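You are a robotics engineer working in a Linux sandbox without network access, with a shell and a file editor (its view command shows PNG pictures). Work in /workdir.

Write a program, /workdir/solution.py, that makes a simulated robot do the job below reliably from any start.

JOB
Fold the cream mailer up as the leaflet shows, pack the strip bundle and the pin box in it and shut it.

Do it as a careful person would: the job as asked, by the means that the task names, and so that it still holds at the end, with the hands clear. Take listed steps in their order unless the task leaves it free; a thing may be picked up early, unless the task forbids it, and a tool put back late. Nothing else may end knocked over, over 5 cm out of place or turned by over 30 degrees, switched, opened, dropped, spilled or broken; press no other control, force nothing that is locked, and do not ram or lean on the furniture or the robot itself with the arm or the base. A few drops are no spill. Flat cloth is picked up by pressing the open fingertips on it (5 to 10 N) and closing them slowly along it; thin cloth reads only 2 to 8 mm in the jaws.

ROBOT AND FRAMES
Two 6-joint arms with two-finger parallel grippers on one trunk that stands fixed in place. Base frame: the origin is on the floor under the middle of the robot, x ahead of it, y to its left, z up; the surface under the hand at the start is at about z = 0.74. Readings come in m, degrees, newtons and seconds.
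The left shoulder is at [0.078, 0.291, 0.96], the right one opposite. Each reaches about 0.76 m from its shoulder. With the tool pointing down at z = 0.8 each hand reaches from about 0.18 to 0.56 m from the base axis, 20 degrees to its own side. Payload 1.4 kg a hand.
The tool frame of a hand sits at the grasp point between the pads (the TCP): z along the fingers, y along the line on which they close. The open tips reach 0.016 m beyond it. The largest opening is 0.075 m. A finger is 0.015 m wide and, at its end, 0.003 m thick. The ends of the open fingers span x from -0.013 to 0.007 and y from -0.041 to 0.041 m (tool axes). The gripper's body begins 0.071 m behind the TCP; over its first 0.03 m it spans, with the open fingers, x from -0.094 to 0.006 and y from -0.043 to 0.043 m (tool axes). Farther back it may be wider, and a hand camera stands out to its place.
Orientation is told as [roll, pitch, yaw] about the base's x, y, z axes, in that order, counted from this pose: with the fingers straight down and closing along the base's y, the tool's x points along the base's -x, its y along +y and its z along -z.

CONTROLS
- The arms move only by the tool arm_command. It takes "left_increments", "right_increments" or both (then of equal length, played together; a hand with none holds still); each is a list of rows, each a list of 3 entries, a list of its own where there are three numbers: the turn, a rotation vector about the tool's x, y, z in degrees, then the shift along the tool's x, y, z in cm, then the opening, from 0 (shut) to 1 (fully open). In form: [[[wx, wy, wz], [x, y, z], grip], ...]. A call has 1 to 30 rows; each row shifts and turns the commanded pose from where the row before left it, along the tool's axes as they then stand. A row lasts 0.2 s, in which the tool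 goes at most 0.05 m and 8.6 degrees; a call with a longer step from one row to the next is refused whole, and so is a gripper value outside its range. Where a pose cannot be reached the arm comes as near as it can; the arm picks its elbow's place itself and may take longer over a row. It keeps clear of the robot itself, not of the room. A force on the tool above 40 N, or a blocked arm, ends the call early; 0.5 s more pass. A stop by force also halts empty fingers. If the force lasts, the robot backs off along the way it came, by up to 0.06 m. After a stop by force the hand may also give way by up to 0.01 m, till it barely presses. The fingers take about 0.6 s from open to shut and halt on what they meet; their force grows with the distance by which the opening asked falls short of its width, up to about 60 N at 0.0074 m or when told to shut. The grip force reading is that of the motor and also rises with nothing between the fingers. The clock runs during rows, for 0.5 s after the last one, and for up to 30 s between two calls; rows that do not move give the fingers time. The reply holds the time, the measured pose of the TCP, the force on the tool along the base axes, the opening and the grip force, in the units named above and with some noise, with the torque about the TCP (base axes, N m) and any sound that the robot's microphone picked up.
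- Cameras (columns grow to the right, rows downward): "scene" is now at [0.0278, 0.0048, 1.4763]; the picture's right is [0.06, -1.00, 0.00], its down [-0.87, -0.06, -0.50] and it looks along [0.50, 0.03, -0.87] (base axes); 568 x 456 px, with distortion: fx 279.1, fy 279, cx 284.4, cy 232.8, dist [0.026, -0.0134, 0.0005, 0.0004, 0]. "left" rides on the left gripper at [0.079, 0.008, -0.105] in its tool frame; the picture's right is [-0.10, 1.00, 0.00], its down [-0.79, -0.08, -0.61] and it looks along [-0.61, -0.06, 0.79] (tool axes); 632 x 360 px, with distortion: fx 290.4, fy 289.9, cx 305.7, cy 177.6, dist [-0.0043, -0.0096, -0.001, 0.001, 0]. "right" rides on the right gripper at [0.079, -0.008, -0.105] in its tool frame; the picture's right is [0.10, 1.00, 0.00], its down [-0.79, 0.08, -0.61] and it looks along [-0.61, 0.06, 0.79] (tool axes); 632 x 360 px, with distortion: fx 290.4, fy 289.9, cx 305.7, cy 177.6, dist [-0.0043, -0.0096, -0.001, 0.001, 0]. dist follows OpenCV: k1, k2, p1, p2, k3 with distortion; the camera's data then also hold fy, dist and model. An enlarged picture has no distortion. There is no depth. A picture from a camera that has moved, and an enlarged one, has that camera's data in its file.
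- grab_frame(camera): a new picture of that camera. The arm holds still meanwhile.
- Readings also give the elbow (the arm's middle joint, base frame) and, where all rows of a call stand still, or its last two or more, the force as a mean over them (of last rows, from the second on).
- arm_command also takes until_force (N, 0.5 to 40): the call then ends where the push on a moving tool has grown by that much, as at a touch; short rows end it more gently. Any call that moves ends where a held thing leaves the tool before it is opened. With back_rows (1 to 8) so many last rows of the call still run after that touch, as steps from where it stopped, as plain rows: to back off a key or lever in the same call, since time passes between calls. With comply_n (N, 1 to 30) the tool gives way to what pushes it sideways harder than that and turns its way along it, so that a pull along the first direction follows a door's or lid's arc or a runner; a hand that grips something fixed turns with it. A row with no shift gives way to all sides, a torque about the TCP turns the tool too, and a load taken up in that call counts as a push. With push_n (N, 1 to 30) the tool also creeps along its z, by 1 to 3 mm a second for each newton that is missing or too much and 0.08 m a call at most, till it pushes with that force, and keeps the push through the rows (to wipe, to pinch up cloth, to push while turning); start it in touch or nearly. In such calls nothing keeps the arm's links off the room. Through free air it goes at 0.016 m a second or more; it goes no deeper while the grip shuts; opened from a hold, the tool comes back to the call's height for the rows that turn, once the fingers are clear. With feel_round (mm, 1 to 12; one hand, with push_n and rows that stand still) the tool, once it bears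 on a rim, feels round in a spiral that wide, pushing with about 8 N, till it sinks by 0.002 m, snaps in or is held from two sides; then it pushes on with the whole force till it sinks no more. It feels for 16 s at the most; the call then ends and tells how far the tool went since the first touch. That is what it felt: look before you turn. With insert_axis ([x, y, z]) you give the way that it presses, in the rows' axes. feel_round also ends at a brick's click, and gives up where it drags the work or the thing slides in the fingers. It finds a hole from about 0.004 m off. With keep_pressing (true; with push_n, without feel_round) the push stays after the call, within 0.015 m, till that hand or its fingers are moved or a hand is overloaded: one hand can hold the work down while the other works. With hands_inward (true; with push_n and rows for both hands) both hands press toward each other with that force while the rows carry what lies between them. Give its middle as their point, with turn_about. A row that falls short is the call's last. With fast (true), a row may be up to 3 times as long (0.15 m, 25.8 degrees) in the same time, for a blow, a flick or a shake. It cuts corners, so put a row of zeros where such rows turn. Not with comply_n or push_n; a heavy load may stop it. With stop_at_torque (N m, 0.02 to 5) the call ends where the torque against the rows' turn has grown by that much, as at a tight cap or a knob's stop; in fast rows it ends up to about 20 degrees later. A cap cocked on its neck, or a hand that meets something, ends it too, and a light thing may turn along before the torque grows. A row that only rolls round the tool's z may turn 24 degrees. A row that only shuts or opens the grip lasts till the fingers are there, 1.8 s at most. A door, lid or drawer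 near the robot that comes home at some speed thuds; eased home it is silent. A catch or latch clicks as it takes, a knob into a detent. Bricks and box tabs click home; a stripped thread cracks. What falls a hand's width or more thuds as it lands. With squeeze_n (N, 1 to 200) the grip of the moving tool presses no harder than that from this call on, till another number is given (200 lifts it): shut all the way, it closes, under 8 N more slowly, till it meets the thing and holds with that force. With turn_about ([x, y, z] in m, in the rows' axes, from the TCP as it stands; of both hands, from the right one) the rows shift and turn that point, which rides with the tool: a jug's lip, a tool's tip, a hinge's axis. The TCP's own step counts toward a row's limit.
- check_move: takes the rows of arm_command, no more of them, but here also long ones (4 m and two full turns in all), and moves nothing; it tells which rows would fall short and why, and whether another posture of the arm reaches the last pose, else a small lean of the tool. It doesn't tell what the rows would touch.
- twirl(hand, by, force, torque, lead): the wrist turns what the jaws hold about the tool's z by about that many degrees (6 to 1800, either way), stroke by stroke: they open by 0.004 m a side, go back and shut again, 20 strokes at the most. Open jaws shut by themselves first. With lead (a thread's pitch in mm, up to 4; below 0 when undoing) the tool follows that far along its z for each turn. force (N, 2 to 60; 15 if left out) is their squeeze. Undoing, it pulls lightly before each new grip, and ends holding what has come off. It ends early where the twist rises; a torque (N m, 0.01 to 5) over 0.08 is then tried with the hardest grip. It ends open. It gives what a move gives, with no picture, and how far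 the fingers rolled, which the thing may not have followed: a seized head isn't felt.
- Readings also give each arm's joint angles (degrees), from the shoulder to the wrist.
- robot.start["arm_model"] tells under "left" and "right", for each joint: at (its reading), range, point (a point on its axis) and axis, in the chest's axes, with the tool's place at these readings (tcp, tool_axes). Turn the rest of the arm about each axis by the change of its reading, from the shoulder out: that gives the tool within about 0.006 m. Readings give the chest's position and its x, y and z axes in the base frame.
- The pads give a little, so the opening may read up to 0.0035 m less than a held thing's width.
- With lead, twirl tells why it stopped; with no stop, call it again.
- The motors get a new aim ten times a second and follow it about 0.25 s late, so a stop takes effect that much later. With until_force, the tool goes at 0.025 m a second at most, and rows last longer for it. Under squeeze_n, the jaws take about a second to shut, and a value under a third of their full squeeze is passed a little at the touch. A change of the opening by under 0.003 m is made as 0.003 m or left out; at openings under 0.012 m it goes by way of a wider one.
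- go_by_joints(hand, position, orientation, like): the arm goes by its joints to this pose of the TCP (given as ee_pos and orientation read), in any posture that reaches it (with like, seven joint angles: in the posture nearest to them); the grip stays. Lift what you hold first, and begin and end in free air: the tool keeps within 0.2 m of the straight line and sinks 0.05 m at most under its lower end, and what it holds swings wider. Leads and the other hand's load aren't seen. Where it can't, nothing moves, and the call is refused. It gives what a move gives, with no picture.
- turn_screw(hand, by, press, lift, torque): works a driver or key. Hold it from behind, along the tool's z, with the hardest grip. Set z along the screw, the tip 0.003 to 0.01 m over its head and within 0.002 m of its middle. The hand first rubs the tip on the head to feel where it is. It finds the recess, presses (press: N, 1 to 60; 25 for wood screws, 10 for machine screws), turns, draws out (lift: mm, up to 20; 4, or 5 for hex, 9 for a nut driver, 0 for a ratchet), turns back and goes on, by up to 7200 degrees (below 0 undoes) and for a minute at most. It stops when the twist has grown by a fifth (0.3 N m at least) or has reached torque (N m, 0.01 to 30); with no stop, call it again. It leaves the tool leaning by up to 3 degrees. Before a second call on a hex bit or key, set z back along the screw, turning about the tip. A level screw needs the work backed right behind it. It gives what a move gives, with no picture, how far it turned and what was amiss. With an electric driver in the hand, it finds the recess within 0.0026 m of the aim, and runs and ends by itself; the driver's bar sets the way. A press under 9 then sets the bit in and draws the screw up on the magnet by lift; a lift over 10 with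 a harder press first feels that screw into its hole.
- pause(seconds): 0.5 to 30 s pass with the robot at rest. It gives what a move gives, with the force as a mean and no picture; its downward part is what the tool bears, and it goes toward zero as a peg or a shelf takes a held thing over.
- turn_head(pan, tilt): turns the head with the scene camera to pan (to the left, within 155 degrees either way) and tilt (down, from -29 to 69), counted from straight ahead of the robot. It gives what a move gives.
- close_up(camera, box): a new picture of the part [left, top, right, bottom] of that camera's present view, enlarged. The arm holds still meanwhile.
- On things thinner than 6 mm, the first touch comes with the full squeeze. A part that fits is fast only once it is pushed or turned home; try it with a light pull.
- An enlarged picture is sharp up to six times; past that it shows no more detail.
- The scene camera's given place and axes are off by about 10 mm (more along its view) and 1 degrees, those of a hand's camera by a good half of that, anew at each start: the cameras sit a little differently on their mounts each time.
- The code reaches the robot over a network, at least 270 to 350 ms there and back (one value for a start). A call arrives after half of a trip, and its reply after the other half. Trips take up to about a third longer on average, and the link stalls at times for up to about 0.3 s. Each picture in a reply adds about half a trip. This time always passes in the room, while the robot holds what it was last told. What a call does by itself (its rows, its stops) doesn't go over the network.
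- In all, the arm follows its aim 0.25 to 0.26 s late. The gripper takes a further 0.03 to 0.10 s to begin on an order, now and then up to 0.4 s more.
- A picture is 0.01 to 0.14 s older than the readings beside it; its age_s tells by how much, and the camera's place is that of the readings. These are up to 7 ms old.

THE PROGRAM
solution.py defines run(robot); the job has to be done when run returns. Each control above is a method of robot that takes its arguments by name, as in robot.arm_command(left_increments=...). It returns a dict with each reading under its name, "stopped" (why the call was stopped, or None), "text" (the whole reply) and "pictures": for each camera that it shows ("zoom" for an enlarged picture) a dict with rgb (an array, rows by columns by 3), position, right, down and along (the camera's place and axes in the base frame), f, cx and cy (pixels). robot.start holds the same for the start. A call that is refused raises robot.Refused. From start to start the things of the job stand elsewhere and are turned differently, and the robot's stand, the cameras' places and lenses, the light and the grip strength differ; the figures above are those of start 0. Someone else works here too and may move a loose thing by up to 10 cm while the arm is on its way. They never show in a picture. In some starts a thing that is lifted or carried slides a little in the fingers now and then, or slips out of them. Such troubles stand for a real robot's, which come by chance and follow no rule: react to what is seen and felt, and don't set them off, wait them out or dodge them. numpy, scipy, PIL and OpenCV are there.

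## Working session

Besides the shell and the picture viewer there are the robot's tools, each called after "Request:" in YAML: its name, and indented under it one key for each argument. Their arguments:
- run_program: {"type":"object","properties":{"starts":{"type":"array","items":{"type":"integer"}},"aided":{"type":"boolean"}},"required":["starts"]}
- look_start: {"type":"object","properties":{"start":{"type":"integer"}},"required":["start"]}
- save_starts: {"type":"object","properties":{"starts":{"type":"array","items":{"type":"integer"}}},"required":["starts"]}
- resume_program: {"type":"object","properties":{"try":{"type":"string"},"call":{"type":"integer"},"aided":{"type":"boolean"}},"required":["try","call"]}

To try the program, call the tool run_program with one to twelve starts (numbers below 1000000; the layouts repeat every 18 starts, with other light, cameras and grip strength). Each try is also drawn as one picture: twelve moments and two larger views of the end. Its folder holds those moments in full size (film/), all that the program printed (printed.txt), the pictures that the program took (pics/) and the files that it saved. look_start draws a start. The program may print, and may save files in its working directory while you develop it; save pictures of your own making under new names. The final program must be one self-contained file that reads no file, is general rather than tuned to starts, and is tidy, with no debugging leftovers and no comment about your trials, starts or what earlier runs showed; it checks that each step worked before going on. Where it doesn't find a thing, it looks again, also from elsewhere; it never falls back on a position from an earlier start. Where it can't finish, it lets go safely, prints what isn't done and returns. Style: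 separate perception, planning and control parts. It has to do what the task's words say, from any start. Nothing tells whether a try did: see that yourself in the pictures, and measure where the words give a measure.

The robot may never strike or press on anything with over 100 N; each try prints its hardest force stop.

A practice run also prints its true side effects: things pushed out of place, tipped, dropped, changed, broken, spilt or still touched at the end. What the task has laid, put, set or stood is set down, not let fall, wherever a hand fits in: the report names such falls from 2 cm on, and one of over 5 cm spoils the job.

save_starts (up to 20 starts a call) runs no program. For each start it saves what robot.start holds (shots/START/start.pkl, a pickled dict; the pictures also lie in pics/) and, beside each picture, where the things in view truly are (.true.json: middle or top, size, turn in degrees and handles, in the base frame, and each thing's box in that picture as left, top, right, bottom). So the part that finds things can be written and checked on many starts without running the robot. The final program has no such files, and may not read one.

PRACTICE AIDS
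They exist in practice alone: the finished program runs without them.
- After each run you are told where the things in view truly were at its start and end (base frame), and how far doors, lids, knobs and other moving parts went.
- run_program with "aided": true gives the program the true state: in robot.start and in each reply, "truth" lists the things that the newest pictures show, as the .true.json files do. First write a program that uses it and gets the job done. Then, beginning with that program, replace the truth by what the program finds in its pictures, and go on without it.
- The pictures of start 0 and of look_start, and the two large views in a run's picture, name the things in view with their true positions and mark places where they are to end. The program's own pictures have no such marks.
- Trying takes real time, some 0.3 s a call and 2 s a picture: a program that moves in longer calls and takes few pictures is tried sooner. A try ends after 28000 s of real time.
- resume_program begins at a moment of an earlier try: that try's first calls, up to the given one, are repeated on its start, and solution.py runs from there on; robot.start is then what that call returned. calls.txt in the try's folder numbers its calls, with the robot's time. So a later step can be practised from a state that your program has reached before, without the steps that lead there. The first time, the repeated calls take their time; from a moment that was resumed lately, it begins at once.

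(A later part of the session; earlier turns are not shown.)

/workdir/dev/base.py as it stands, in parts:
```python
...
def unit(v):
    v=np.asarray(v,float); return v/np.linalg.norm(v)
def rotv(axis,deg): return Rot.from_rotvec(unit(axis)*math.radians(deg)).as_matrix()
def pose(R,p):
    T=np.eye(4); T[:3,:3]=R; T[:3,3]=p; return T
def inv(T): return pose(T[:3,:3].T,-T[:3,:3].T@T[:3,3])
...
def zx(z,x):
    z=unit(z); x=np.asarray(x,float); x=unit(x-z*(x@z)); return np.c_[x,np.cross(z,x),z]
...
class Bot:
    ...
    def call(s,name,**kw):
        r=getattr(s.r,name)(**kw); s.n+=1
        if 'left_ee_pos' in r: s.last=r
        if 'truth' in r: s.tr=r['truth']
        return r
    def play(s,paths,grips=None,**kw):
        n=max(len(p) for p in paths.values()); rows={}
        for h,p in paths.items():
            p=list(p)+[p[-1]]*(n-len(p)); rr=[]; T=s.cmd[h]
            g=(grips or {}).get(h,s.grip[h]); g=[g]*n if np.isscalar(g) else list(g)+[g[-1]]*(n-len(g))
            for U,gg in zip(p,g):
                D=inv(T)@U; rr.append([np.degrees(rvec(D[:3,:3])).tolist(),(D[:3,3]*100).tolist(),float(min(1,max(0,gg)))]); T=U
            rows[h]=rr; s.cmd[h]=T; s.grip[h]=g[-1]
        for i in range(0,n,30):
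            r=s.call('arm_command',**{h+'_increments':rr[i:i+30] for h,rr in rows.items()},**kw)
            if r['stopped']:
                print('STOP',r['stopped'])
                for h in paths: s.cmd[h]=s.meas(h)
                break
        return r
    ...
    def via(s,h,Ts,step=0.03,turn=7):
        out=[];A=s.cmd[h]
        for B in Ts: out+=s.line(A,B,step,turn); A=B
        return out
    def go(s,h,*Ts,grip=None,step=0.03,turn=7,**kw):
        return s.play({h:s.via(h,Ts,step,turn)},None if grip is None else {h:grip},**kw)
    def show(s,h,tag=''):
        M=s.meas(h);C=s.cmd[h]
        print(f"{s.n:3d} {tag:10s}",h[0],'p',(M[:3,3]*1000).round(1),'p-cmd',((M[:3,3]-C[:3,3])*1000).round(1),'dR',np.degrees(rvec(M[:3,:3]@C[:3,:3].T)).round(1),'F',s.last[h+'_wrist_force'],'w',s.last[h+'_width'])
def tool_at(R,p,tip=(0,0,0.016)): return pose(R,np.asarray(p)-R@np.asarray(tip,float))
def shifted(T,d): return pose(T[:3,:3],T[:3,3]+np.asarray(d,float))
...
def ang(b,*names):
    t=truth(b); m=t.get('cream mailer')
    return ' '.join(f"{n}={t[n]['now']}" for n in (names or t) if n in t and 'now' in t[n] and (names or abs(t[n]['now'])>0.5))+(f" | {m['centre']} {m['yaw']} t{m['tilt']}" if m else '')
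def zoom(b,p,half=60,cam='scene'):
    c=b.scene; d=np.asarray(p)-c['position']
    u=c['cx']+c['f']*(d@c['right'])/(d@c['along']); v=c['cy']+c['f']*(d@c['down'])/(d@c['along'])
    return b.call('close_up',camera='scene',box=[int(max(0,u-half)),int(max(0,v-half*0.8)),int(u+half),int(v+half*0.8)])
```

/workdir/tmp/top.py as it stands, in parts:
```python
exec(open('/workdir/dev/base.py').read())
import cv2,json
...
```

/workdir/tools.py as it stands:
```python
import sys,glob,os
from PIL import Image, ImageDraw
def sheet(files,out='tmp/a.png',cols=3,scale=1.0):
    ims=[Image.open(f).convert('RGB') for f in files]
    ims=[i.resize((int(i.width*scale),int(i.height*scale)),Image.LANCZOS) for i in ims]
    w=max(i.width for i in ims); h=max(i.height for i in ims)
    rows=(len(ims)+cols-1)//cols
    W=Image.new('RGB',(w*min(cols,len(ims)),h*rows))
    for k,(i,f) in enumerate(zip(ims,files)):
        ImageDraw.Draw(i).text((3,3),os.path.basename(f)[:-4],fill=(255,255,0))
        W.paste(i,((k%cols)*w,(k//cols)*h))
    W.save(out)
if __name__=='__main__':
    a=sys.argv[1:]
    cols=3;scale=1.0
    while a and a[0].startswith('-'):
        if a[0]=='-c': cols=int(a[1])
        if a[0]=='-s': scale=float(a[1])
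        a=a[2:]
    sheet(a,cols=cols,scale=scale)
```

View /workdir/tmp/a.png

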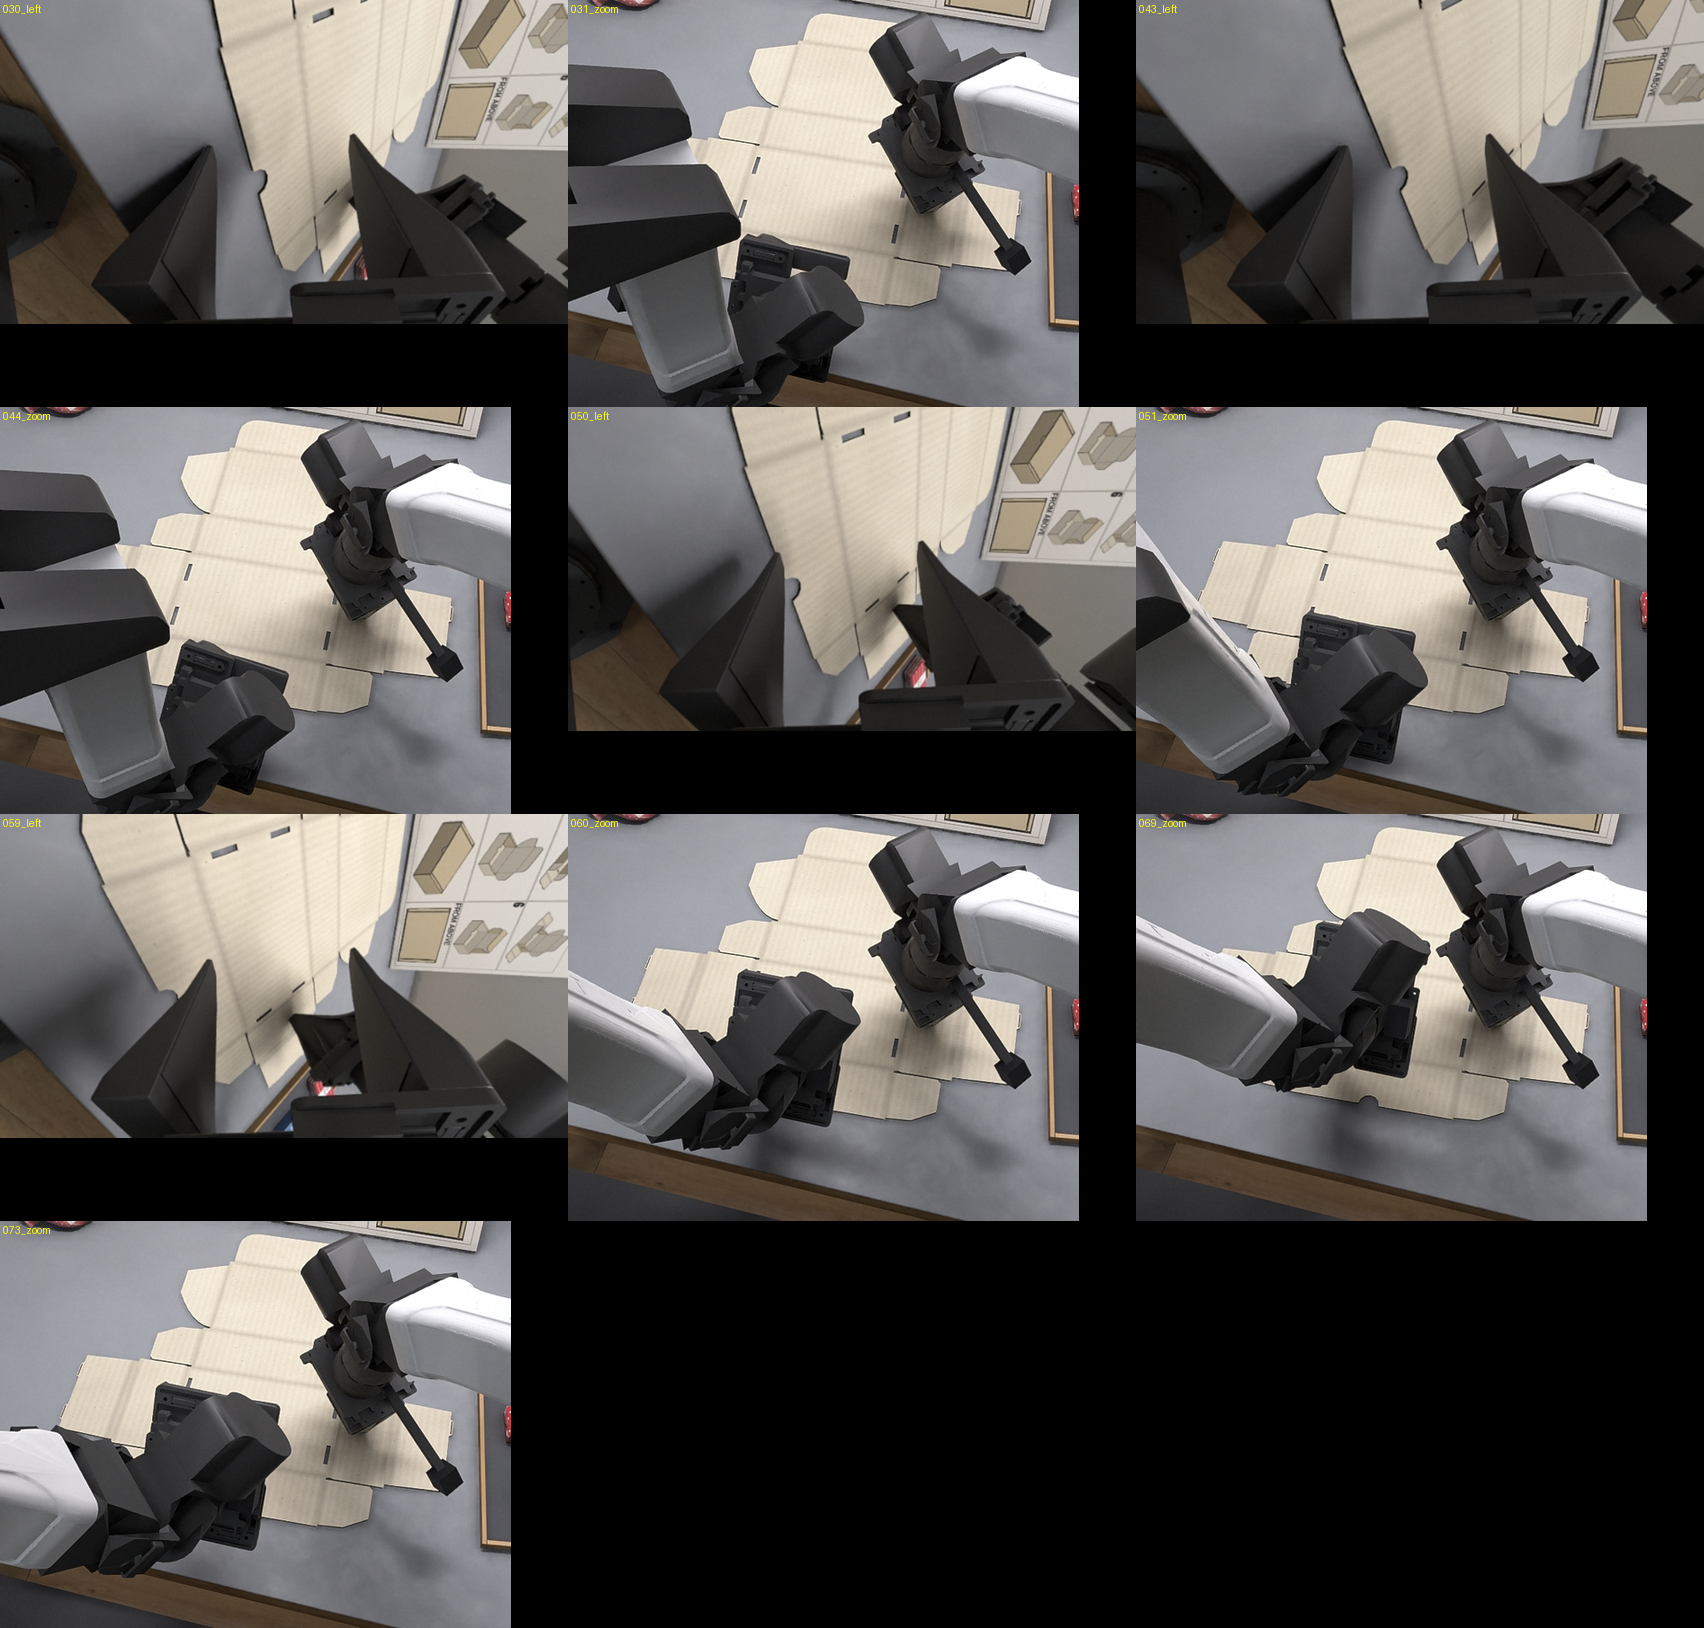

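```bash
cd /workdir && cat > dev/e2.py <<'EOF'
def run(robot):
    b=Bot(robot)
    B=pose(rotv([0,0,1],-86.6),[0.429,0.177,0.7415]); ex,ey,ez=B[:3,:3].T
    def P(x,y,z): return B[:3,3]+B[:3,:3]@np.array([x,y,z])/1000
    zoom(b,P(0,30,0),80)
    rad=unit(np.r_[(P(110,0,0)-[0.06,-0.3,0])[:2],0])
    Rr=zx(rad*math.sin(0.4)-ez*math.cos(0.4),-rad)
    th=math.radians(15); z=ey*math.sin(th)-ez*math.cos(th)
    Rl=zx(z,-ex)   # camera to the left
    tip=np.array([0,0.039*np.sign(-Rl[2,1]),0.016])
    b.play({'right':b.via('right',[tool_at(Rr,P(110,0,150)),tool_at(Rr,P(110,0,15))]),'left':b.via('left',[tool_at(Rl,P(-40,-130,120),tip),tool_at(Rl,P(-40,-130,15),tip)])},{'right':0,'left':1})
    b.show('right');b.show('left')
    r=b.play({'right':[b.cmd['right']]*10},push_n=10,keep_pressing=True,insert_axis=(Rr.T@[0,0,-1]).tolist()); b.show('right','push'); print([l for l in r['text'].split('\n') if 'left' not in l])
    r=b.go('left',shifted(b.cmd['left'],[0,0,-0.04]),step=0.003,until_force=4); b.show('left','touch'); b.show('right')
    b.call('grab_frame',camera='left')
    for i in range(7):
        b.play({'left':[shifted(b.cmd['left'],ey*0.004)]}); b.show('left','in')
        if b.last['left_wrist_force'][0]<-12: break
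    b.call('grab_frame',camera='left'); print(ang(b))
    T0=b.cmd['left']; p0=inv(B)@T0@np.r_[tip,1]; print(p0)
    for a in range(8,140,8):
        r=-p0[1]*1000-56.5
        if a>60: r=min(r,42)
        q=P(-40,-56.5-r*math.cos(math.radians(a)),p0[2]*1000+r*math.sin(math.radians(a)))
        b.play({'left':[tool_at(Rl,q,tip)]}); b.show('left',f'arc{a} '+ang(b,'front wall').split('|')[0])
        if a in (24,64): b.call('grab_frame',camera='left')
        if a==88: break
    b.go('left',shifted(b.cmd['left'],-ey*0.08+ez*0.02)); print(ang(b))
    b.call('pause',seconds=5); print(ang(b)); zoom(b,P(0,0,0),80)
EOF
cat dev/base.py dev/e2.py > solution.py
```

```text
(no output)
```

Request:
run_program:
  starts: [7]
  aided: true

```text
start 7: the program ran to its end; ended at 41 s after 29 calls; force stops 0; side effects: kit box right side is still touched; picture: runs/007_start7/film.png
truly, at the start (base frame, m): cream mailer middle [0.429, 0.177, 0.741], turned -87.0 degrees; strip bundle middle [0.494, -0.152, 0.756], turned -78.0 degrees; cream mailer inside top [0.433, 0.177, 0.743], turned -87.0 degrees; pin box middle [0.405, -0.17, 0.756], turned -85.0 degrees; cream mailer left inner wall middle [0.419, 0.365, 0.741], turned to 0.0 degrees (shut 90.0, open 0.0); cream mailer left front ear middle [0.338, 0.287, 0.741], turned to -0.0 degrees (shut 90.0, open 0.0); cream mailer left wall top middle [0.42, 0.332, 0.741], turned to 0.0 degrees (shut 90.0, open 0.0); cream mailer left outer wall middle [0.422, 0.3, 0.741], turned to -0.0 degrees (shut 90.0, open 0.0); cream mailer left back ear middle [0.507, 0.296, 0.741], turned to 0.0 degrees (shut 90.0, open 0.0); cream mailer front wall middle [0.343, 0.172, 0.741], turned to 0.0 degrees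 (shut 90.0, open 0.0); black order tray middle [0.449, -0.159, 0.745], turned -81.0 degrees
truly, at the end (base frame, m): cream mailer middle [0.437, 0.18, 0.741], turned -89.0 degrees; strip bundle middle [0.494, -0.152, 0.756], turned -78.0 degrees; cream mailer inside top [0.441, 0.18, 0.743], turned -89.0 degrees; pin box middle [0.405, -0.17, 0.756], turned -85.0 degrees; cream mailer right outer wall middle [0.44, 0.057, 0.741], turned to -0.0 degrees (shut 90.0, open 0.0); cream mailer right wall top middle [0.44, 0.024, 0.741], turned to 0.3 degrees (shut 90.0, open 0.0); cream mailer right inner wall middle [0.441, -0.008, 0.742], turned to -0.0 degrees (shut 90.0, open 0.0); cream mailer right back ear middle [0.524, 0.067, 0.742], turned to 0.1 degrees (shut 90.0, open 0.0); cream mailer right front ear middle [0.355, 0.063, 0.742], turned to 0.0 degrees (shut 90.0, open 0.0); cream mailer front wall middle [0.351, 0.178, 0.742], turned to 0.1 degrees (shut 90.0, open 0.0); cream mailer left front ear middle [0.349, 0.293, 0.742], turned to 0.0 degrees (shut 90.0, open 0.0); cream mailer back wall middle [0.523, 0.182, 0.741], turned to 0.0 degrees (shut 90.0, open 0.0); cream mailer left outer wall middle [0.434, 0.303, 0.742], turned to -0.0 degrees (shut 90.0, open 0.0); cream mailer right lid wing middle [0.61, 0.08, 0.742], turned to 0.0 degrees (shut 90.0, open 0.0); cream mailer left wall top middle [0.433, 0.336, 0.742], turned to -0.0 degrees (shut 90.0, open 0.0); cream mailer left inner wall middle [0.432, 0.368, 0.742], turned to 0.0 degrees (shut 90.0, open 0.0)
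truly, parts that move: cream mailer left inner wall turns from 90 (shut) to 0 (open) degrees: 0 at the start, 0 to 0 on the way, 0 at the end; cream mailer left front ear turns from 90 (shut) to 0 (open) degrees: -0 at the start, -0 to -0 on the way, 0 at the end; cream mailer left wall top turns from 90 (shut) to 0 (open) degrees: 0 at the start, 0 to 0 on the way, -0 at the end; cream mailer left outer wall turns from 90 (shut) to 0 (open) degrees: -0 at the start, -0 to -0 on the way, -0 at the end; cream mailer left back ear turns from 90 (shut) to 0 (open) degrees: 0 at the start, 0 to 0 on the way, 0 at the end; cream mailer front wall turns from 90 (shut) to 0 (open) degrees: 0 at the start, 0 to 0.2 on the way, 0.1 at the end; cream mailer right outer wall turns from 90 (shut) to 0 (open) degrees: -0 at the start, -0 to -0 on the way, -0 at the end; cream mailer right wall top turns from 90 (shut) to 0 (open) degrees: 0 at the start, 0 to 0.3 on the way, 0.3 at the end
anded pose now lies on the row's line, as far along as the tool got
  4 touch      l p [331.9 209.9 765.1] p-cmd [0. 0. 0.] dR [0. 0. 0.] F [0.4, -1.6, 0.4] w 0.075
  4            r p [431.7  63.  763.6] p-cmd [ 0.6  0.2 -7.6] dR [ 0.9 -0.2 -0.4] F [-3.8, -3.6, 11.4] w 0.0
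  6 in         l p [332.8 211.2 765.2] p-cmd [-3.1  1.1  0.1] dR [ 0.2  0.  -0.3] F [-3.1, 0.9, 0.9] w 0.075
  7 in         l p [338.2 210.  765.3] p-cmd [-1.7 -0.4  0.2] dR [ 0.1 -0.3 -0.2] F [-4.0, 1.0, -0.5] w 0.075
  8 in         l p [341.7 210.6 765.3] p-cmd [-2.2 -0.   0.2] dR [ 0.1 -0.4 -0.1] F [-2.9, 0.2, 0.0] w 0.075
  9 in         l p [342.8 212.1 764.8] p-cmd [-5.1  1.3 -0.3] dR [ 0.4  0.2 -0.1] F [-4.7, 1.2, 2.7] w 0.075
 10 in         l p [344.6 213.2 764.6] p-cmd [-7.3  2.1 -0.5] dR [ 0.7  0.7 -0. ] F [-3.5, 0.4, 0.7] w 0.075
 11 in         l p [346.  213.7 764.4] p-cmd [-9.9  2.4 -0.7] dR [ 0.7  1.3 -0. ] F [-4.8, 1.8, 1.2] w 0.075
 12 in         l p [348.1 214.6 764. ] p-cmd [-11.8   3.   -1.1] dR [ 0.9  1.8 -0. ] F [-5.1, 0.4, 1.9] w 0.075
 | [0.433, 0.178, 0.741] -88.0 t0
[-0.0381 -0.1005 -0.002   1.    ]
 14 arc8 front wall=0.2  l p [351.5 215.3 766.2] p-cmd [-8.7  2.3 -5. ] dR [0.5 1.5 0.2] F [-3.5, 0.3, -1.8] w 0.075
 15 arc16 front wall=0.2  l p [355.6 213.6 770.8] p-cmd [-5.9  0.5 -6.4] dR [ 0.3  1.  -0.2] F [-2.7, 1.5, -1.3] w 0.075
 16 arc24 front wall=0.2  l p [358.2 213.6 776.4] p-cmd [-5.4  0.4 -6.5] dR [ 0.3  0.9 -0.3] F [-1.2, 0.2, -2.4] w 0.075
 18 arc32 front wall=0.2  l p [361.6 213.2 781.9] p-cmd [-4.9 -0.2 -6.4] dR [ 0.3  0.9 -0.3] F [-0.6, 0.0, -2.5] w 0.075
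 19 arc40 front wall=0.2  l p [365.5 214.7 787.3] p-cmd [-4.6  1.1 -6. ] dR [ 0.5  0.8 -0.3] F [-0.8, -0.7, -1.9] w 0.075
 20 arc48 front wall=0.2  l p [369.6 214.4 791.3] p-cmd [-4.7  0.6 -6.4] dR [ 0.5  0.8 -0.2] F [-2.8, 0.9, -1.1] w 0.075
 21 arc56 front wall=0.2  l p [374.6 214.4 795.4] p-cmd [-4.6  0.3 -6.1] dR [ 0.6  0.7 -0.2] F [-0.5, 0.3, -2.0] w 0.075
 22 arc64 front wall=0.2  l p [382.  214.7 800.4] p-cmd [-3.3  0.2 -2.4] dR [ 0.4  0.1 -0.2] F [-2.3, 0.0, -1.3] w 0.075
 24 arc72 front wall=0.2  l p [388.9 214.9 804.5] p-cmd [-1.8  0.1 -0.5] dR [ 0.3 -0.3 -0.2] F [-3.2, 0.8, 0.3] w 0.075
 25 arc80 front wall=0.1  l p [395.2 215.4 808.1] p-cmd [-1.2  0.3  1.7] dR [ 0.2 -0.7 -0.1] F [-3.4, 0.2, 0.0] w 0.075
 26 arc88 front wall=0.1  l p [401.  215.8 808.5] p-cmd [-1.2  0.3  1.5] dR [ 0.3 -0.6 -0.1] F [-6.1, 2.1, 1.3] w 0.075
 | [0.437, 0.18, 0.741] -89.0 t0
 | [0.437, 0.18, 0.741] -89.0 t0
```

```bash
cd /workdir; head -n 28 runs/007*/printed.txt; python3 tools.py -c 3 -s 0.7 $(ls runs/007*/pics/*.png | tail -n +5)
```

```text
  2            r p [432.6  62.9 781.6] p-cmd [ 1.5  0.1 10.4] dR [ 1.  -0.3 -0.3] F [-1.7, -2.0, 1.9] w 0.0
  2            l p [332.6 208.3 786. ] p-cmd [ 2.3 -2.9  4. ] dR [-0.8 -0.4  0.5] F [-1.5, 0.4, 2.4] w 0.075
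  3 push       r p [431.9  62.7 764.1] p-cmd [ 0.8 -0.1 -7.1] dR [ 0.9 -0.2 -0.3] F [-3.0, -4.4, 9.1] w 0.0
['time_s: 8.8', 'right_ee_pos: [0.4319, 0.0627, 0.7641]', 'right_orientation: [0.6, -23.7, 43.8]', 'right_wrist_force: [-3.0, -4.4, 9.1]', 'right_mean force: [-2.39, -2.39, 5.9]', 'right_still pressing with: 10', 'right_torque: [-0.06, 0.11, -0.03]', 'right_width: 0.0', 'right_gripper_force: 42.8', 'right_joint angles: [44.1, 54.9, 0.0, 74.7, 26.7, 89.6, 0.3]', 'right_elbow: [0.229, -0.1359, 1.1118]', "right joints allow a turn about the tool's z of: [120.0, -70.0]", 'chest position: [-0.0002, -0.0002, 0.9599]', 'chest axes: [[1.0, 0.0, 0.0002], [0.0, 1.0, 0.0001], [-0.0002, -0.0001, 1.0]]', 'head pan, tilt: [14.9, 62.0]']
STOP stopped in row 9 (left hand): the force on the tool changed by as much as was asked; the commanded pose now lies on the row's line, as far along as the tool got
  4 touch      l p [331.9 209.9 765.1] p-cmd [0. 0. 0.] dR [0. 0. 0.] F [0.4, -1.6, 0.4] w 0.075
  4            r p [431.7  63.  763.6] p-cmd [ 0.6  0.2 -7.6] dR [ 0.9 -0.2 -0.4] F [-3.8, -3.6, 11.4] w 0.0
  6 in         l p [332.8 211.2 765.2] p-cmd [-3.1  1.1  0.1] dR [ 0.2  0.  -0.3] F [-3.1, 0.9, 0.9] w 0.075
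  7 in         l p [338.2 210.  765.3] p-cmd [-1.7 -0.4  0.2] dR [ 0.1 -0.3 -0.2] F [-4.0, 1.0, -0.5] w 0.075
  8 in         l p [341.7 210.6 765.3] p-cmd [-2.2 -0.   0.2] dR [ 0.1 -0.4 -0.1] F [-2.9, 0.2, 0.0] w 0.075
  9 in         l p [342.8 212.1 764.8] p-cmd [-5.1  1.3 -0.3] dR [ 0.4  0.2 -0.1] F [-4.7, 1.2, 2.7] w 0.075
 10 in         l p [344.6 213.2 764.6] p-cmd [-7.3  2.1 -0.5] dR [ 0.7  0.7 -0. ] F [-3.5, 0.4, 0.7] w 0.075
 11 in         l p [346.  213.7 764.4] p-cmd [-9.9  2.4 -0.7] dR [ 0.7  1.3 -0. ] F [-4.8, 1.8, 1.2] w 0.075
 12 in         l p [348.1 214.6 764. ] p-cmd [-11.8   3.   -1.1] dR [ 0.9  1.8 -0. ] F [-5.1, 0.4, 1.9] w 0.075
 | [0.433, 0.178, 0.741] -88.0 t0
[-0.0381 -0.1005 -0.002   1.    ]
 14 arc8 front wall=0.2  l p [351.5 215.3 766.2] p-cmd [-8.7  2.3 -5. ] dR [0.5 1.5 0.2] F [-3.5, 0.3, -1.8] w 0.075
 15 arc16 front wall=0.2  l p [355.6 213.6 770.8] p-cmd [-5.9  0.5 -6.4] dR [ 0.3  1.  -0.2] F [-2.7, 1.5, -1.3] w 0.075
 16 arc24 front wall=0.2  l p [358.2 213.6 776.4] p-cmd [-5.4  0.4 -6.5] dR [ 0.3  0.9 -0.3] F [-1.2, 0.2, -2.4] w 0.075
 18 arc32 front wall=0.2  l p [361.6 213.2 781.9] p-cmd [-4.9 -0.2 -6.4] dR [ 0.3  0.9 -0.3] F [-0.6, 0.0, -2.5] w 0.075
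 19 arc40 front wall=0.2  l p [365.5 214.7 787.3] p-cmd [-4.6  1.1 -6. ] dR [ 0.5  0.8 -0.3] F [-0.8, -0.7, -1.9] w 0.075
 20 arc48 front wall=0.2  l p [369.6 214.4 791.3] p-cmd [-4.7  0.6 -6.4] dR [ 0.5  0.8 -0.2] F [-2.8, 0.9, -1.1] w 0.075
 21 arc56 front wall=0.2  l p [374.6 214.4 795.4] p-cmd [-4.6  0.3 -6.1] dR [ 0.6  0.7 -0.2] F [-0.5, 0.3, -2.0] w 0.075
 22 arc64 front wall=0.2  l p [382.  214.7 800.4] p-cmd [-3.3  0.2 -2.4] dR [ 0.4  0.1 -0.2] F [-2.3, 0.0, -1.3] w 0.075
 24 arc72 front wall=0.2  l p [388.9 214.9 804.5] p-cmd [-1.8  0.1 -0.5] dR [ 0.3 -0.3 -0.2] F [-3.2, 0.8, 0.3] w 0.075
 25 arc80 front wall=0.1  l p [395.2 215.4 808.1] p-cmd [-1.2  0.3  1.7] dR [ 0.2 -0.7 -0.1] F [-3.4, 0.2, 0.0] w 0.075
 26 arc88 front wall=0.1  l p [401.  215.8 808.5] p-cmd [-1.2  0.3  1.5] dR [ 0.3 -0.6 -0.1] F [-6.1, 2.1, 1.3] w 0.075
 | [0.437, 0.18, 0.741] -89.0 t0
```

View /workdir/tmp/a.png

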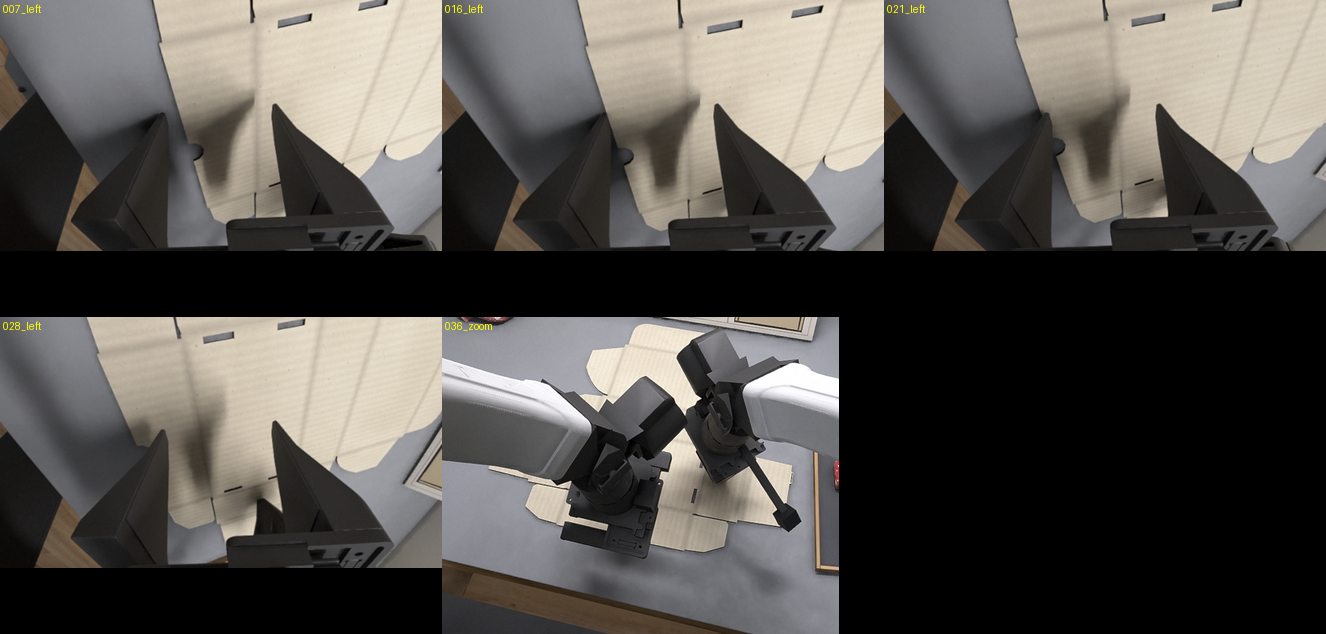

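```bash
cd /workdir && cat > dev/e2.py <<'EOF'
def run(robot):
    b=Bot(robot)
    B=pose(rotv([0,0,1],-86.6),[0.429,0.177,0.7415]); ex,ey,ez=B[:3,:3].T
    def P(x,y,z): return B[:3,3]+B[:3,:3]@np.array([x,y,z])/1000
    zoom(b,P(0,30,0),80)
    H=P(65,45,0)
    rad=unit(np.r_[(H-[0.06,-0.3,0])[:2],0])
    Rr=zx(rad*math.sin(0.65)-ez*math.cos(0.65),-rad)
    th=math.radians(20); z=ey*math.sin(th)-ez*math.cos(th)
    Rl=zx(z,-ex)   # camera to the left
    X=50
    tip=np.array([0,0.039*np.sign(-Rl[2,1]),0.016])
    b.play({'right':b.via('right',[tool_at(Rr,H+ez*0.15),tool_at(Rr,H+ez*0.015)]),'left':b.via('left',[tool_at(Rl,P(X,-130,120),tip),tool_at(Rl,P(X,-130,15),tip)])},{'right':0,'left':1})
    b.show('right');b.show('left')
    r=b.play({'right':[b.cmd['right']]*10},push_n=14,keep_pressing=True,insert_axis=(Rr.T@[0,0,-1]).tolist()); b.show('right','push')
    r=b.go('left',shifted(b.cmd['left'],[0,0,-0.04]),step=0.003,until_force=4); b.show('left','touch'); b.show('right')
    for i in range(8):
        b.play({'left':[shifted(b.cmd['left'],ey*0.004)]}); b.show('left','in')
        if b.last['left_wrist_force'][0]<-12: break
    b.call('grab_frame',camera='left'); print(ang(b))
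    T0=b.cmd['left']; p0=inv(B)@T0@np.r_[tip,1]; print(p0)
    for a in range(8,140,8):
        r=-p0[1]*1000-56.5
        q=P(X,-56.5-r*math.cos(math.radians(a)),p0[2]*1000+r*math.sin(math.radians(a)))
        b.play({'left':[tool_at(Rl,q,tip)]}); b.show('left',f'arc{a} '+ang(b,'front wall').split('|')[0])
        if a in (24,64): b.call('grab_frame',camera='left')
        if a==72: break
    b.go('left',shifted(b.cmd['left'],-ey*0.06)); print(ang(b))
    b.call('pause',seconds=5); print(ang(b)); zoom(b,P(0,0,0),80)
EOF
cat dev/base.py dev/e2.py > solution.py
```

```text
(no output)
```

Request:
run_program:
  starts: [7]
  aided: true

```text
start 7: the program ran to its end; ended at 38 s after 27 calls; force stops 0; side effects: none; picture: runs/008_start7/film.png
truly, at the start (base frame, m): cream mailer middle [0.429, 0.177, 0.741], turned -87.0 degrees; strip bundle middle [0.494, -0.152, 0.756], turned -78.0 degrees; cream mailer inside top [0.433, 0.177, 0.743], turned -87.0 degrees; pin box middle [0.405, -0.17, 0.756], turned -85.0 degrees; cream mailer left inner wall middle [0.419, 0.365, 0.741], turned to 0.0 degrees (shut 90.0, open 0.0); cream mailer left front ear middle [0.338, 0.287, 0.741], turned to -0.0 degrees (shut 90.0, open 0.0); cream mailer left wall top middle [0.42, 0.332, 0.741], turned to 0.0 degrees (shut 90.0, open 0.0); cream mailer left outer wall middle [0.422, 0.3, 0.741], turned to -0.0 degrees (shut 90.0, open 0.0); cream mailer left back ear middle [0.507, 0.296, 0.741], turned to 0.0 degrees (shut 90.0, open 0.0); cream mailer front wall middle [0.343, 0.172, 0.741], turned to 0.0 degrees (shut 90.0, open 0.0); black order tray middle [0.449, -0.159, 0.745], turned -81.0 degrees
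truly, at the end (base frame, m): cream mailer middle [0.429, 0.177, 0.741], turned -87.0 degrees; strip bundle middle [0.494, -0.152, 0.756], turned -78.0 degrees; cream mailer inside top [0.433, 0.177, 0.743], turned -87.0 degrees; pin box middle [0.405, -0.17, 0.756], turned -85.0 degrees; cream mailer right back ear middle [0.52, 0.067, 0.741], turned to 0.0 degrees (shut 90.0, open 0.0); cream mailer right outer wall middle [0.436, 0.054, 0.741], turned to -0.0 degrees (shut 90.0, open 0.0); cream mailer front wall middle [0.343, 0.172, 0.741], turned to 0.0 degrees (shut 90.0, open 0.0); cream mailer right front ear middle [0.351, 0.057, 0.741], turned to -0.0 degrees (shut 90.0, open 0.0); cream mailer right wall top middle [0.438, 0.021, 0.741], turned to 0.0 degrees (shut 90.0, open 0.0); cream mailer back wall middle [0.515, 0.182, 0.741], turned to -0.0 degrees (shut 90.0, open 0.0); cream mailer right inner wall middle [0.44, -0.011, 0.741], turned to 0.0 degrees (shut 90.0, open 0.0); cream mailer right lid wing middle [0.606, 0.083, 0.741], turned to 0.0 degrees (shut 90.0, open 0.0); cream mailer lid middle [0.599, 0.186, 0.741], turned to -0.0 degrees (shut 90.0, open 0.0); cream mailer left front ear middle [0.338, 0.287, 0.741], turned to -0.0 degrees (shut 90.0, open 0.0); cream mailer left back ear middle [0.507, 0.296, 0.741], turned to 0.0 degrees (shut 90.0, open 0.0); cream mailer left outer wall middle [0.422, 0.3, 0.741], turned to -0.0 degrees (shut 90.0, open 0.0)
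truly, parts that move: cream mailer left inner wall turns from 90 (shut) to 0 (open) degrees: 0 at the start, 0 to 0 on the way, 0 at the end; cream mailer left front ear turns from 90 (shut) to 0 (open) degrees: -0 at the start, -0 to -0 on the way, -0 at the end; cream mailer left wall top turns from 90 (shut) to 0 (open) degrees: 0 at the start, 0 to 0 on the way, 0 at the end; cream mailer left outer wall turns from 90 (shut) to 0 (open) degrees: -0 at the start, -0 to -0 on the way, -0 at the end; cream mailer left back ear turns from 90 (shut) to 0 (open) degrees: 0 at the start, 0 to 0 on the way, 0 at the end; cream mailer front wall turns from 90 (shut) to 0 (open) degrees: 0 at the start, 0 to 0 on the way, 0 at the end; cream mailer right front ear turns from 90 (shut) to 0 (open) degrees: -0 at the start, -0 to -0 on the way, -0 at the end; cream mailer right back ear turns from 90 (shut) to 0 (open) degrees: 0 at the start, 0 to 0 on the way, 0 at the end
n row 9 (left hand): the force on the tool changed by as much as was asked; the commanded pose now lies on the row's line, as far along as the tool got
  4 touch      l p [333.7 118.8 768.8] p-cmd [0. 0. 0.] dR [0. 0. 0.] F [-0.4, 0.9, 0.0] w 0.075
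  4            r p [471.2 108.  799.6] p-cmd [ 0.3  0.  30.4] dR [ 0.7 -0.2 -0.2] F [0.6, -0.8, 1.3] w 0.0
  5 in         l p [334.2 119.4 768.6] p-cmd [-3.5  0.4 -0.2] dR [-0.   0.   0.1] F [-0.8, -0.1, 1.4] w 0.075
  6 in         l p [334.2 119.5 768.6] p-cmd [-7.5  0.2 -0.2] dR [-0.   0.   0.1] F [-0.1, -0.5, -0.2] w 0.075
  7 in         l p [334.2 119.5 768.6] p-cmd [-11.5  -0.   -0.2] dR [-0.   0.   0.1] F [-0.9, 0.0, 1.1] w 0.075
  8 in         l p [334.2 119.5 768.6] p-cmd [-15.5  -0.2  -0.2] dR [-0.   0.   0.1] F [-0.7, -0.6, 0.7] w 0.075
  9 in         l p [334.2 119.5 768.6] p-cmd [-19.5  -0.5  -0.2] dR [-0.   0.   0.1] F [-1.0, -1.4, 1.0] w 0.075
 10 in         l p [334.2 119.5 768.6] p-cmd [-23.5  -0.7  -0.2] dR [-0.   0.   0.1] F [0.0, -0.7, 0.3] w 0.075
 11 in         l p [334.2 119.4 768.6] p-cmd [-27.5  -1.1  -0.2] dR [-0.   0.   0.1] F [-0.1, -0.1, 0.3] w 0.075
 12 in         l p [334.2 119.4 768.6] p-cmd [-31.4  -1.3  -0.2] dR [-0.   0.   0.1] F [0.3, 0.1, 0.9] w 0.075
 | [0.429, 0.177, 0.741] -87.0 t0
[ 0.0528 -0.0978 -0.0011  1.    ]
 14 arc8 front wall=0.0  l p [334.2 119.4 768.7] p-cmd [-31.7  -3.8  -5.8] dR [-0.7 -0.   0.1] F [0.2, -0.8, 0.1] w 0.075
 15 arc16 front wall=0.0  l p [334.2 119.4 768.7] p-cmd [-32.9  -3.8 -11.5] dR [-0.7 -0.   0.1] F [-0.1, -0.8, -0.2] w 0.075
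 16 arc24 front wall=0.0  l p [334.2 119.4 768.7] p-cmd [-34.9  -4.  -16.9] dR [-0.7 -0.   0.1] F [0.2, 0.9, 0.1] w 0.075
 18 arc32 front wall=0.0  l p [334.2 119.4 768.7] p-cmd [-37.6  -4.1 -22. ] dR [-0.7 -0.   0.1] F [0.3, -1.2, -0.4] w 0.075
 19 arc40 front wall=0.0  l p [334.2 119.4 768.7] p-cmd [-40.9  -4.3 -26.6] dR [-0.7 -0.   0.1] F [0.3, -0.9, 0.5] w 0.075
 20 arc48 front wall=0.0  l p [334.2 119.4 768.7] p-cmd [-44.9  -4.5 -30.8] dR [-0.7 -0.   0.1] F [-0.7, -1.1, -0.1] w 0.075
 21 arc56 front wall=0.0  l p [334.2 119.5 768.7] p-cmd [-49.5  -4.7 -34.3] dR [-0.7 -0.   0.1] F [-0.5, 0.1, -0.6] w 0.075
 22 arc64 front wall=0.0  l p [334.2 119.5 768.7] p-cmd [-54.4  -5.  -37.2] dR [-0.7 -0.   0.1] F [-0.1, -1.0, -0.1] w 0.075
 24 arc72 front wall=0.0  l p [334.2 119.5 768.7] p-cmd [-59.8  -5.3 -39.3] dR [-0.6 -0.   0.1] F [0.5, 0.6, -1.0] w 0.075
 | [0.429, 0.177, 0.741] -87.0 t0
 | [0.429, 0.177, 0.741] -87.0 t0
```

```bash
cd /workdir; head -n 12 runs/008*/printed.txt; python3 tools.py -c 2 -s 0.8 $(ls runs/008*/pics/*.png | tail -n +5)
```

```text
  2            r p [471.5 107.7 815.9] p-cmd [ 0.6 -0.3 46.7] dR [ 0.8 -0.1 -0.2] F [-0.6, -1.2, 1.5] w 0.0
  2            l p [335.1 117.9 790. ] p-cmd [ 1.8 -3.3  5.1] dR [-0.8 -0.   0.2] F [-1.8, 0.2, 2.2] w 0.075
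  3 push       r p [471.2 107.9 814.7] p-cmd [ 0.3 -0.1 45.5] dR [ 0.9 -0.2 -0.2] F [0.7, 0.4, 1.9] w 0.0
STOP stopped in row 9 (left hand): the force on the tool changed by as much as was asked; the commanded pose now lies on the row's line, as far along as the tool got
  4 touch      l p [333.7 118.8 768.8] p-cmd [0. 0. 0.] dR [0. 0. 0.] F [-0.4, 0.9, 0.0] w 0.075
  4            r p [471.2 108.  799.6] p-cmd [ 0.3  0.  30.4] dR [ 0.7 -0.2 -0.2] F [0.6, -0.8, 1.3] w 0.0
  5 in         l p [334.2 119.4 768.6] p-cmd [-3.5  0.4 -0.2] dR [-0.   0.   0.1] F [-0.8, -0.1, 1.4] w 0.075
  6 in         l p [334.2 119.5 768.6] p-cmd [-7.5  0.2 -0.2] dR [-0.   0.   0.1] F [-0.1, -0.5, -0.2] w 0.075
  7 in         l p [334.2 119.5 768.6] p-cmd [-11.5  -0.   -0.2] dR [-0.   0.   0.1] F [-0.9, 0.0, 1.1] w 0.075
  8 in         l p [334.2 119.5 768.6] p-cmd [-15.5  -0.2  -0.2] dR [-0.   0.   0.1] F [-0.7, -0.6, 0.7] w 0.075
  9 in         l p [334.2 119.5 768.6] p-cmd [-19.5  -0.5  -0.2] dR [-0.   0.   0.1] F [-1.0, -1.4, 1.0] w 0.075
 10 in         l p [334.2 119.5 768.6] p-cmd [-23.5  -0.7  -0.2] dR [-0.   0.   0.1] F [0.0, -0.7, 0.3] w 0.075
```

View /workdir/tmp/a.png

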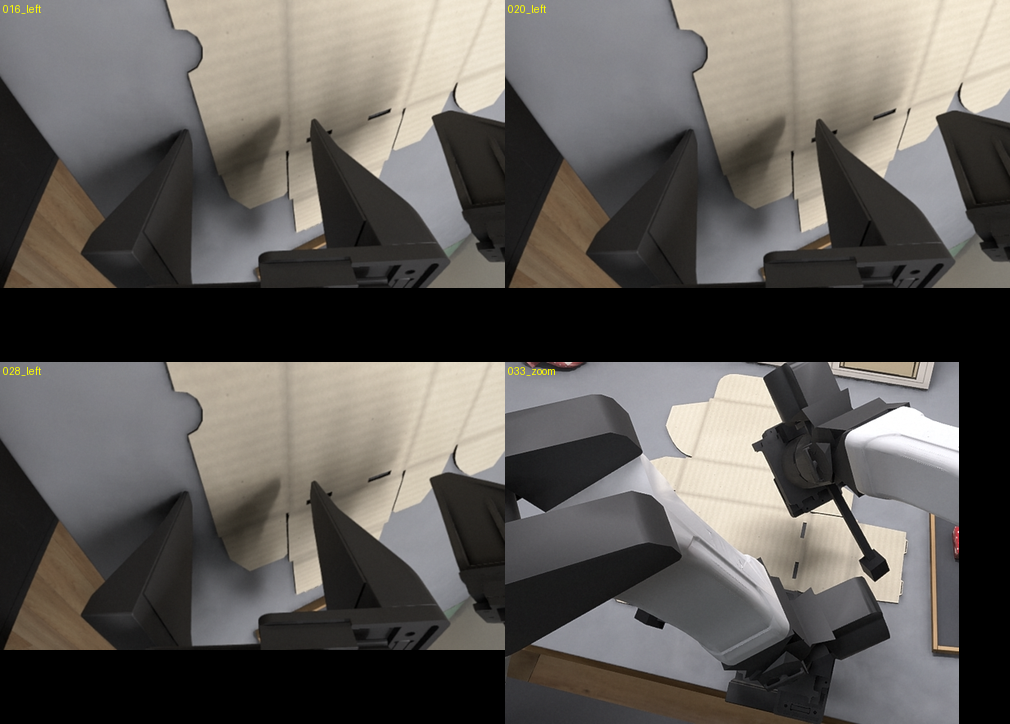

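```bash
cd /workdir && python3 - <<'EOF'
s=open('/workdir/dev/base.py').read()
s=s.replace("        if 'truth' in r: s.tr=r['truth']\n","""        if 'truth' in r: s.tr=r['truth']
        for l in r['text'].split('\\n'):
            k=l.split(':')[0]
            if name in('arm_command','pause') and not any(k.endswith(e) for e in('time_s','ee_pos','orientation','wrist_force','mean force','torque','width','gripper_force','joint angles','elbow',"z of",'chest position','chest axes','tilt','pressing with')): print('   #',s.n,l[:250])
""").replace("                print('STOP',r['stopped'])\n","")
open('/workdir/dev/base.py','w').write(s)
EOF
cat > dev/e3.py <<'EOF'
def run(robot):
    b=Bot(robot)
    print(robot.start['text'])
    print(robot.start.keys())
    for h in ('left','right'):
      for d in ([0.01,0,0],[0,0,0.01],[-0.01,0,0],[0,0,-0.01],[0,0.01,0],[0,-0.01,0]):
        r=robot.check_move(**{h+'_increments':[[[0,0,0],(b.cmd[h][:3,:3].T@d*100).tolist(),b.grip[h]]]}); print(h,d,r['text'])
    b.play({'left':[shifted(b.cmd['left'],[0.004,0,0])]}); b.show('left','in')
EOF
cat dev/base.py dev/e3.py > solution.py
```

```text
(no output)
```

Request:
resume_program:
  try: "008_start7"
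  call: 2
  aided: true

```text
start 7: the program ran to its end; ended at 12 s after 13 calls; force stops 0; side effects: none; picture: runs/009_start7/film.png
truly, at the start (base frame, m): cream mailer middle [0.429, 0.177, 0.741], turned -87.0 degrees; strip bundle middle [0.494, -0.152, 0.756], turned -78.0 degrees; cream mailer inside top [0.433, 0.177, 0.743], turned -87.0 degrees; pin box middle [0.405, -0.17, 0.756], turned -85.0 degrees; cream mailer left inner wall middle [0.419, 0.365, 0.741], turned to 0.0 degrees (shut 90.0, open 0.0); cream mailer left front ear middle [0.338, 0.287, 0.741], turned to -0.0 degrees (shut 90.0, open 0.0); cream mailer left wall top middle [0.42, 0.332, 0.741], turned to 0.0 degrees (shut 90.0, open 0.0); cream mailer left outer wall middle [0.422, 0.3, 0.741], turned to -0.0 degrees (shut 90.0, open 0.0); cream mailer left back ear middle [0.507, 0.296, 0.741], turned to 0.0 degrees (shut 90.0, open 0.0); cream mailer front wall middle [0.343, 0.172, 0.741], turned to 0.0 degrees (shut 90.0, open 0.0); black order tray middle [0.449, -0.159, 0.745], turned -81.0 degrees
truly, at the end (base frame, m): cream mailer middle [0.429, 0.177, 0.741], turned -87.0 degrees; strip bundle middle [0.494, -0.152, 0.756], turned -78.0 degrees; cream mailer inside top [0.433, 0.177, 0.743], turned -87.0 degrees; pin box middle [0.405, -0.17, 0.756], turned -85.0 degrees; cream mailer front wall middle [0.343, 0.172, 0.741], turned to 0.0 degrees (shut 90.0, open 0.0); cream mailer right front ear middle [0.351, 0.057, 0.741], turned to -0.0 degrees (shut 90.0, open 0.0); cream mailer right back ear middle [0.52, 0.067, 0.741], turned to 0.0 degrees (shut 90.0, open 0.0); cream mailer right outer wall middle [0.436, 0.054,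 0.741], turned to -0.0 degrees (shut 90.0, open 0.0); cream mailer right wall top middle [0.438, 0.021, 0.741], turned to 0.0 degrees (shut 90.0, open 0.0); cream mailer back wall middle [0.515, 0.182, 0.741], turned to -0.0 degrees (shut 90.0, open 0.0); cream mailer right inner wall middle [0.44, -0.011, 0.741], turned to 0.0 degrees (shut 90.0, open 0.0); cream mailer right lid wing middle [0.606, 0.083, 0.741], turned to 0.0 degrees (shut 90.0, open 0.0); cream mailer lid middle [0.599, 0.186, 0.741], turned to -0.0 degrees (shut 90.0, open 0.0); cream mailer left front ear middle [0.338, 0.287, 0.741], turned to -0.0 degrees (shut 90.0, open 0.0); cream mailer left outer wall middle [0.422, 0.3, 0.741], turned to -0.0 degrees (shut 90.0, open 0.0); cream mailer left back ear middle [0.507, 0.296, 0.741], turned to 0.0 degrees (shut 90.0, open 0.0)
truly, parts that move: cream mailer left inner wall turns from 90 (shut) to 0 (open) degrees: 0 at the start, 0 to 0 on the way, 0 at the end; cream mailer left front ear turns from 90 (shut) to 0 (open) degrees: -0 at the start, -0 to -0 on the way, -0 at the end; cream mailer left wall top turns from 90 (shut) to 0 (open) degrees: 0 at the start, 0 to 0 on the way, 0 at the end; cream mailer left outer wall turns from 90 (shut) to 0 (open) degrees: -0 at the start, -0 to -0 on the way, -0 at the end; cream mailer left back ear turns from 90 (shut) to 0 (open) degrees: 0 at the start, 0 to 0 on the way, 0 at the end; cream mailer front wall turns from 90 (shut) to 0 (open) degrees: 0 at the start, 0 to 0 on the way, 0 at the end; cream mailer right front ear turns from 90 (shut) to 0 (open) degrees: -0 at the start, -0 to -0 on the way, -0 at the end; cream mailer right back ear turns from 90 (shut) to 0 (open) degrees: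 0 at the start, 0 to 0 on the way, 0 at the end
meet the other arm; short by 0.008 m and 0.0 degrees)
left joints allow a turn about the tool's z of: [70.0, 0.0]
right joints allow a turn about the tool's z of: [120.0, 0.0]
chest position: [-0.0001, -0.0001, 0.9599]
chest axes: [[1.0, 0.0, 0.0], [0.0, 1.0, 0.0], [0.0, 0.0, 1.0]]
head pan, tilt: [14.9, 62.0]
dict_keys(['stopped', 'text', 'time_s', 'left_ee_pos', 'left_orientation', 'left_wrist_force', 'left_torque', 'left_width', 'left_gripper_force', 'left_joint angles', 'left_elbow', 'right_ee_pos', 'right_orientation', 'right_wrist_force', 'right_torque', 'right_width', 'right_gripper_force', 'right_joint angles', 'right_elbow', 'right hand out of reach, approached as far as the arm can', "left joints allow a turn about the tool's z of", "right joints allow a turn about the tool's z of", 'chest position', 'chest axes', 'head pan, tilt', 'truth', 'pictures', 'arm_model'])
left [0.01, 0, 0] left hand would fall short: row 1 (row 1: the arm would meet the other arm; short by 0.01 m and 0.0 degrees; no clear posture reaches the last pose from here; it does with the tool turned by [14.0, 1.0, 5.0] degrees about the base axes)
left [0, 0, 0.01] left hand would fall short: row 1 (row 1: the arm would meet the other arm; short by 0.01 m and 0.0 degrees; no clear posture reaches the last pose from here; it does with the tool turned by [14.0, 1.0, 5.0] degrees about the base axes)
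left [-0.01, 0, 0] every row is in reach
left [0, 0, -0.01] every row is in reach
left [0, 0.01, 0] every row is in reach
left [0, -0.01, 0] every row is in reach
right [0.01, 0, 0] every row is in reach
right [0, 0, 0.01] every row is in reach
right [-0.01, 0, 0] right hand would fall short: row 1 (row 1: the arm would meet the other arm; short by 0.01 m and 0.0 degrees; no clear posture reaches the last pose from here; it does with the tool turned by [-13.0, 2.0, -6.0] degrees about the base axes)
right [0, 0, -0.01] right hand would fall short: row 1 (row 1: the arm would meet the other arm; short by 0.01 m and 0.0 degrees; no clear posture reaches the last pose from here; it does with the tool turned by [8.0, 8.0, 9.0] degrees about the base axes)
right [0, 0.01, 0] every row is in reach
right [0, -0.01, 0] every row is in reach
   # 1 left hand out of reach, approached as far as the arm can: row 1 (row 1: the arm would meet the other arm; short by 0.003 m and 0.0 degrees)
  1 in         l p [334.8 118.2 789.7] p-cmd [-4.3  0.3 -0.3] dR [ 0.1  0.  -0.1] F [-0.6, 0.3, 2.4] w 0.075
```

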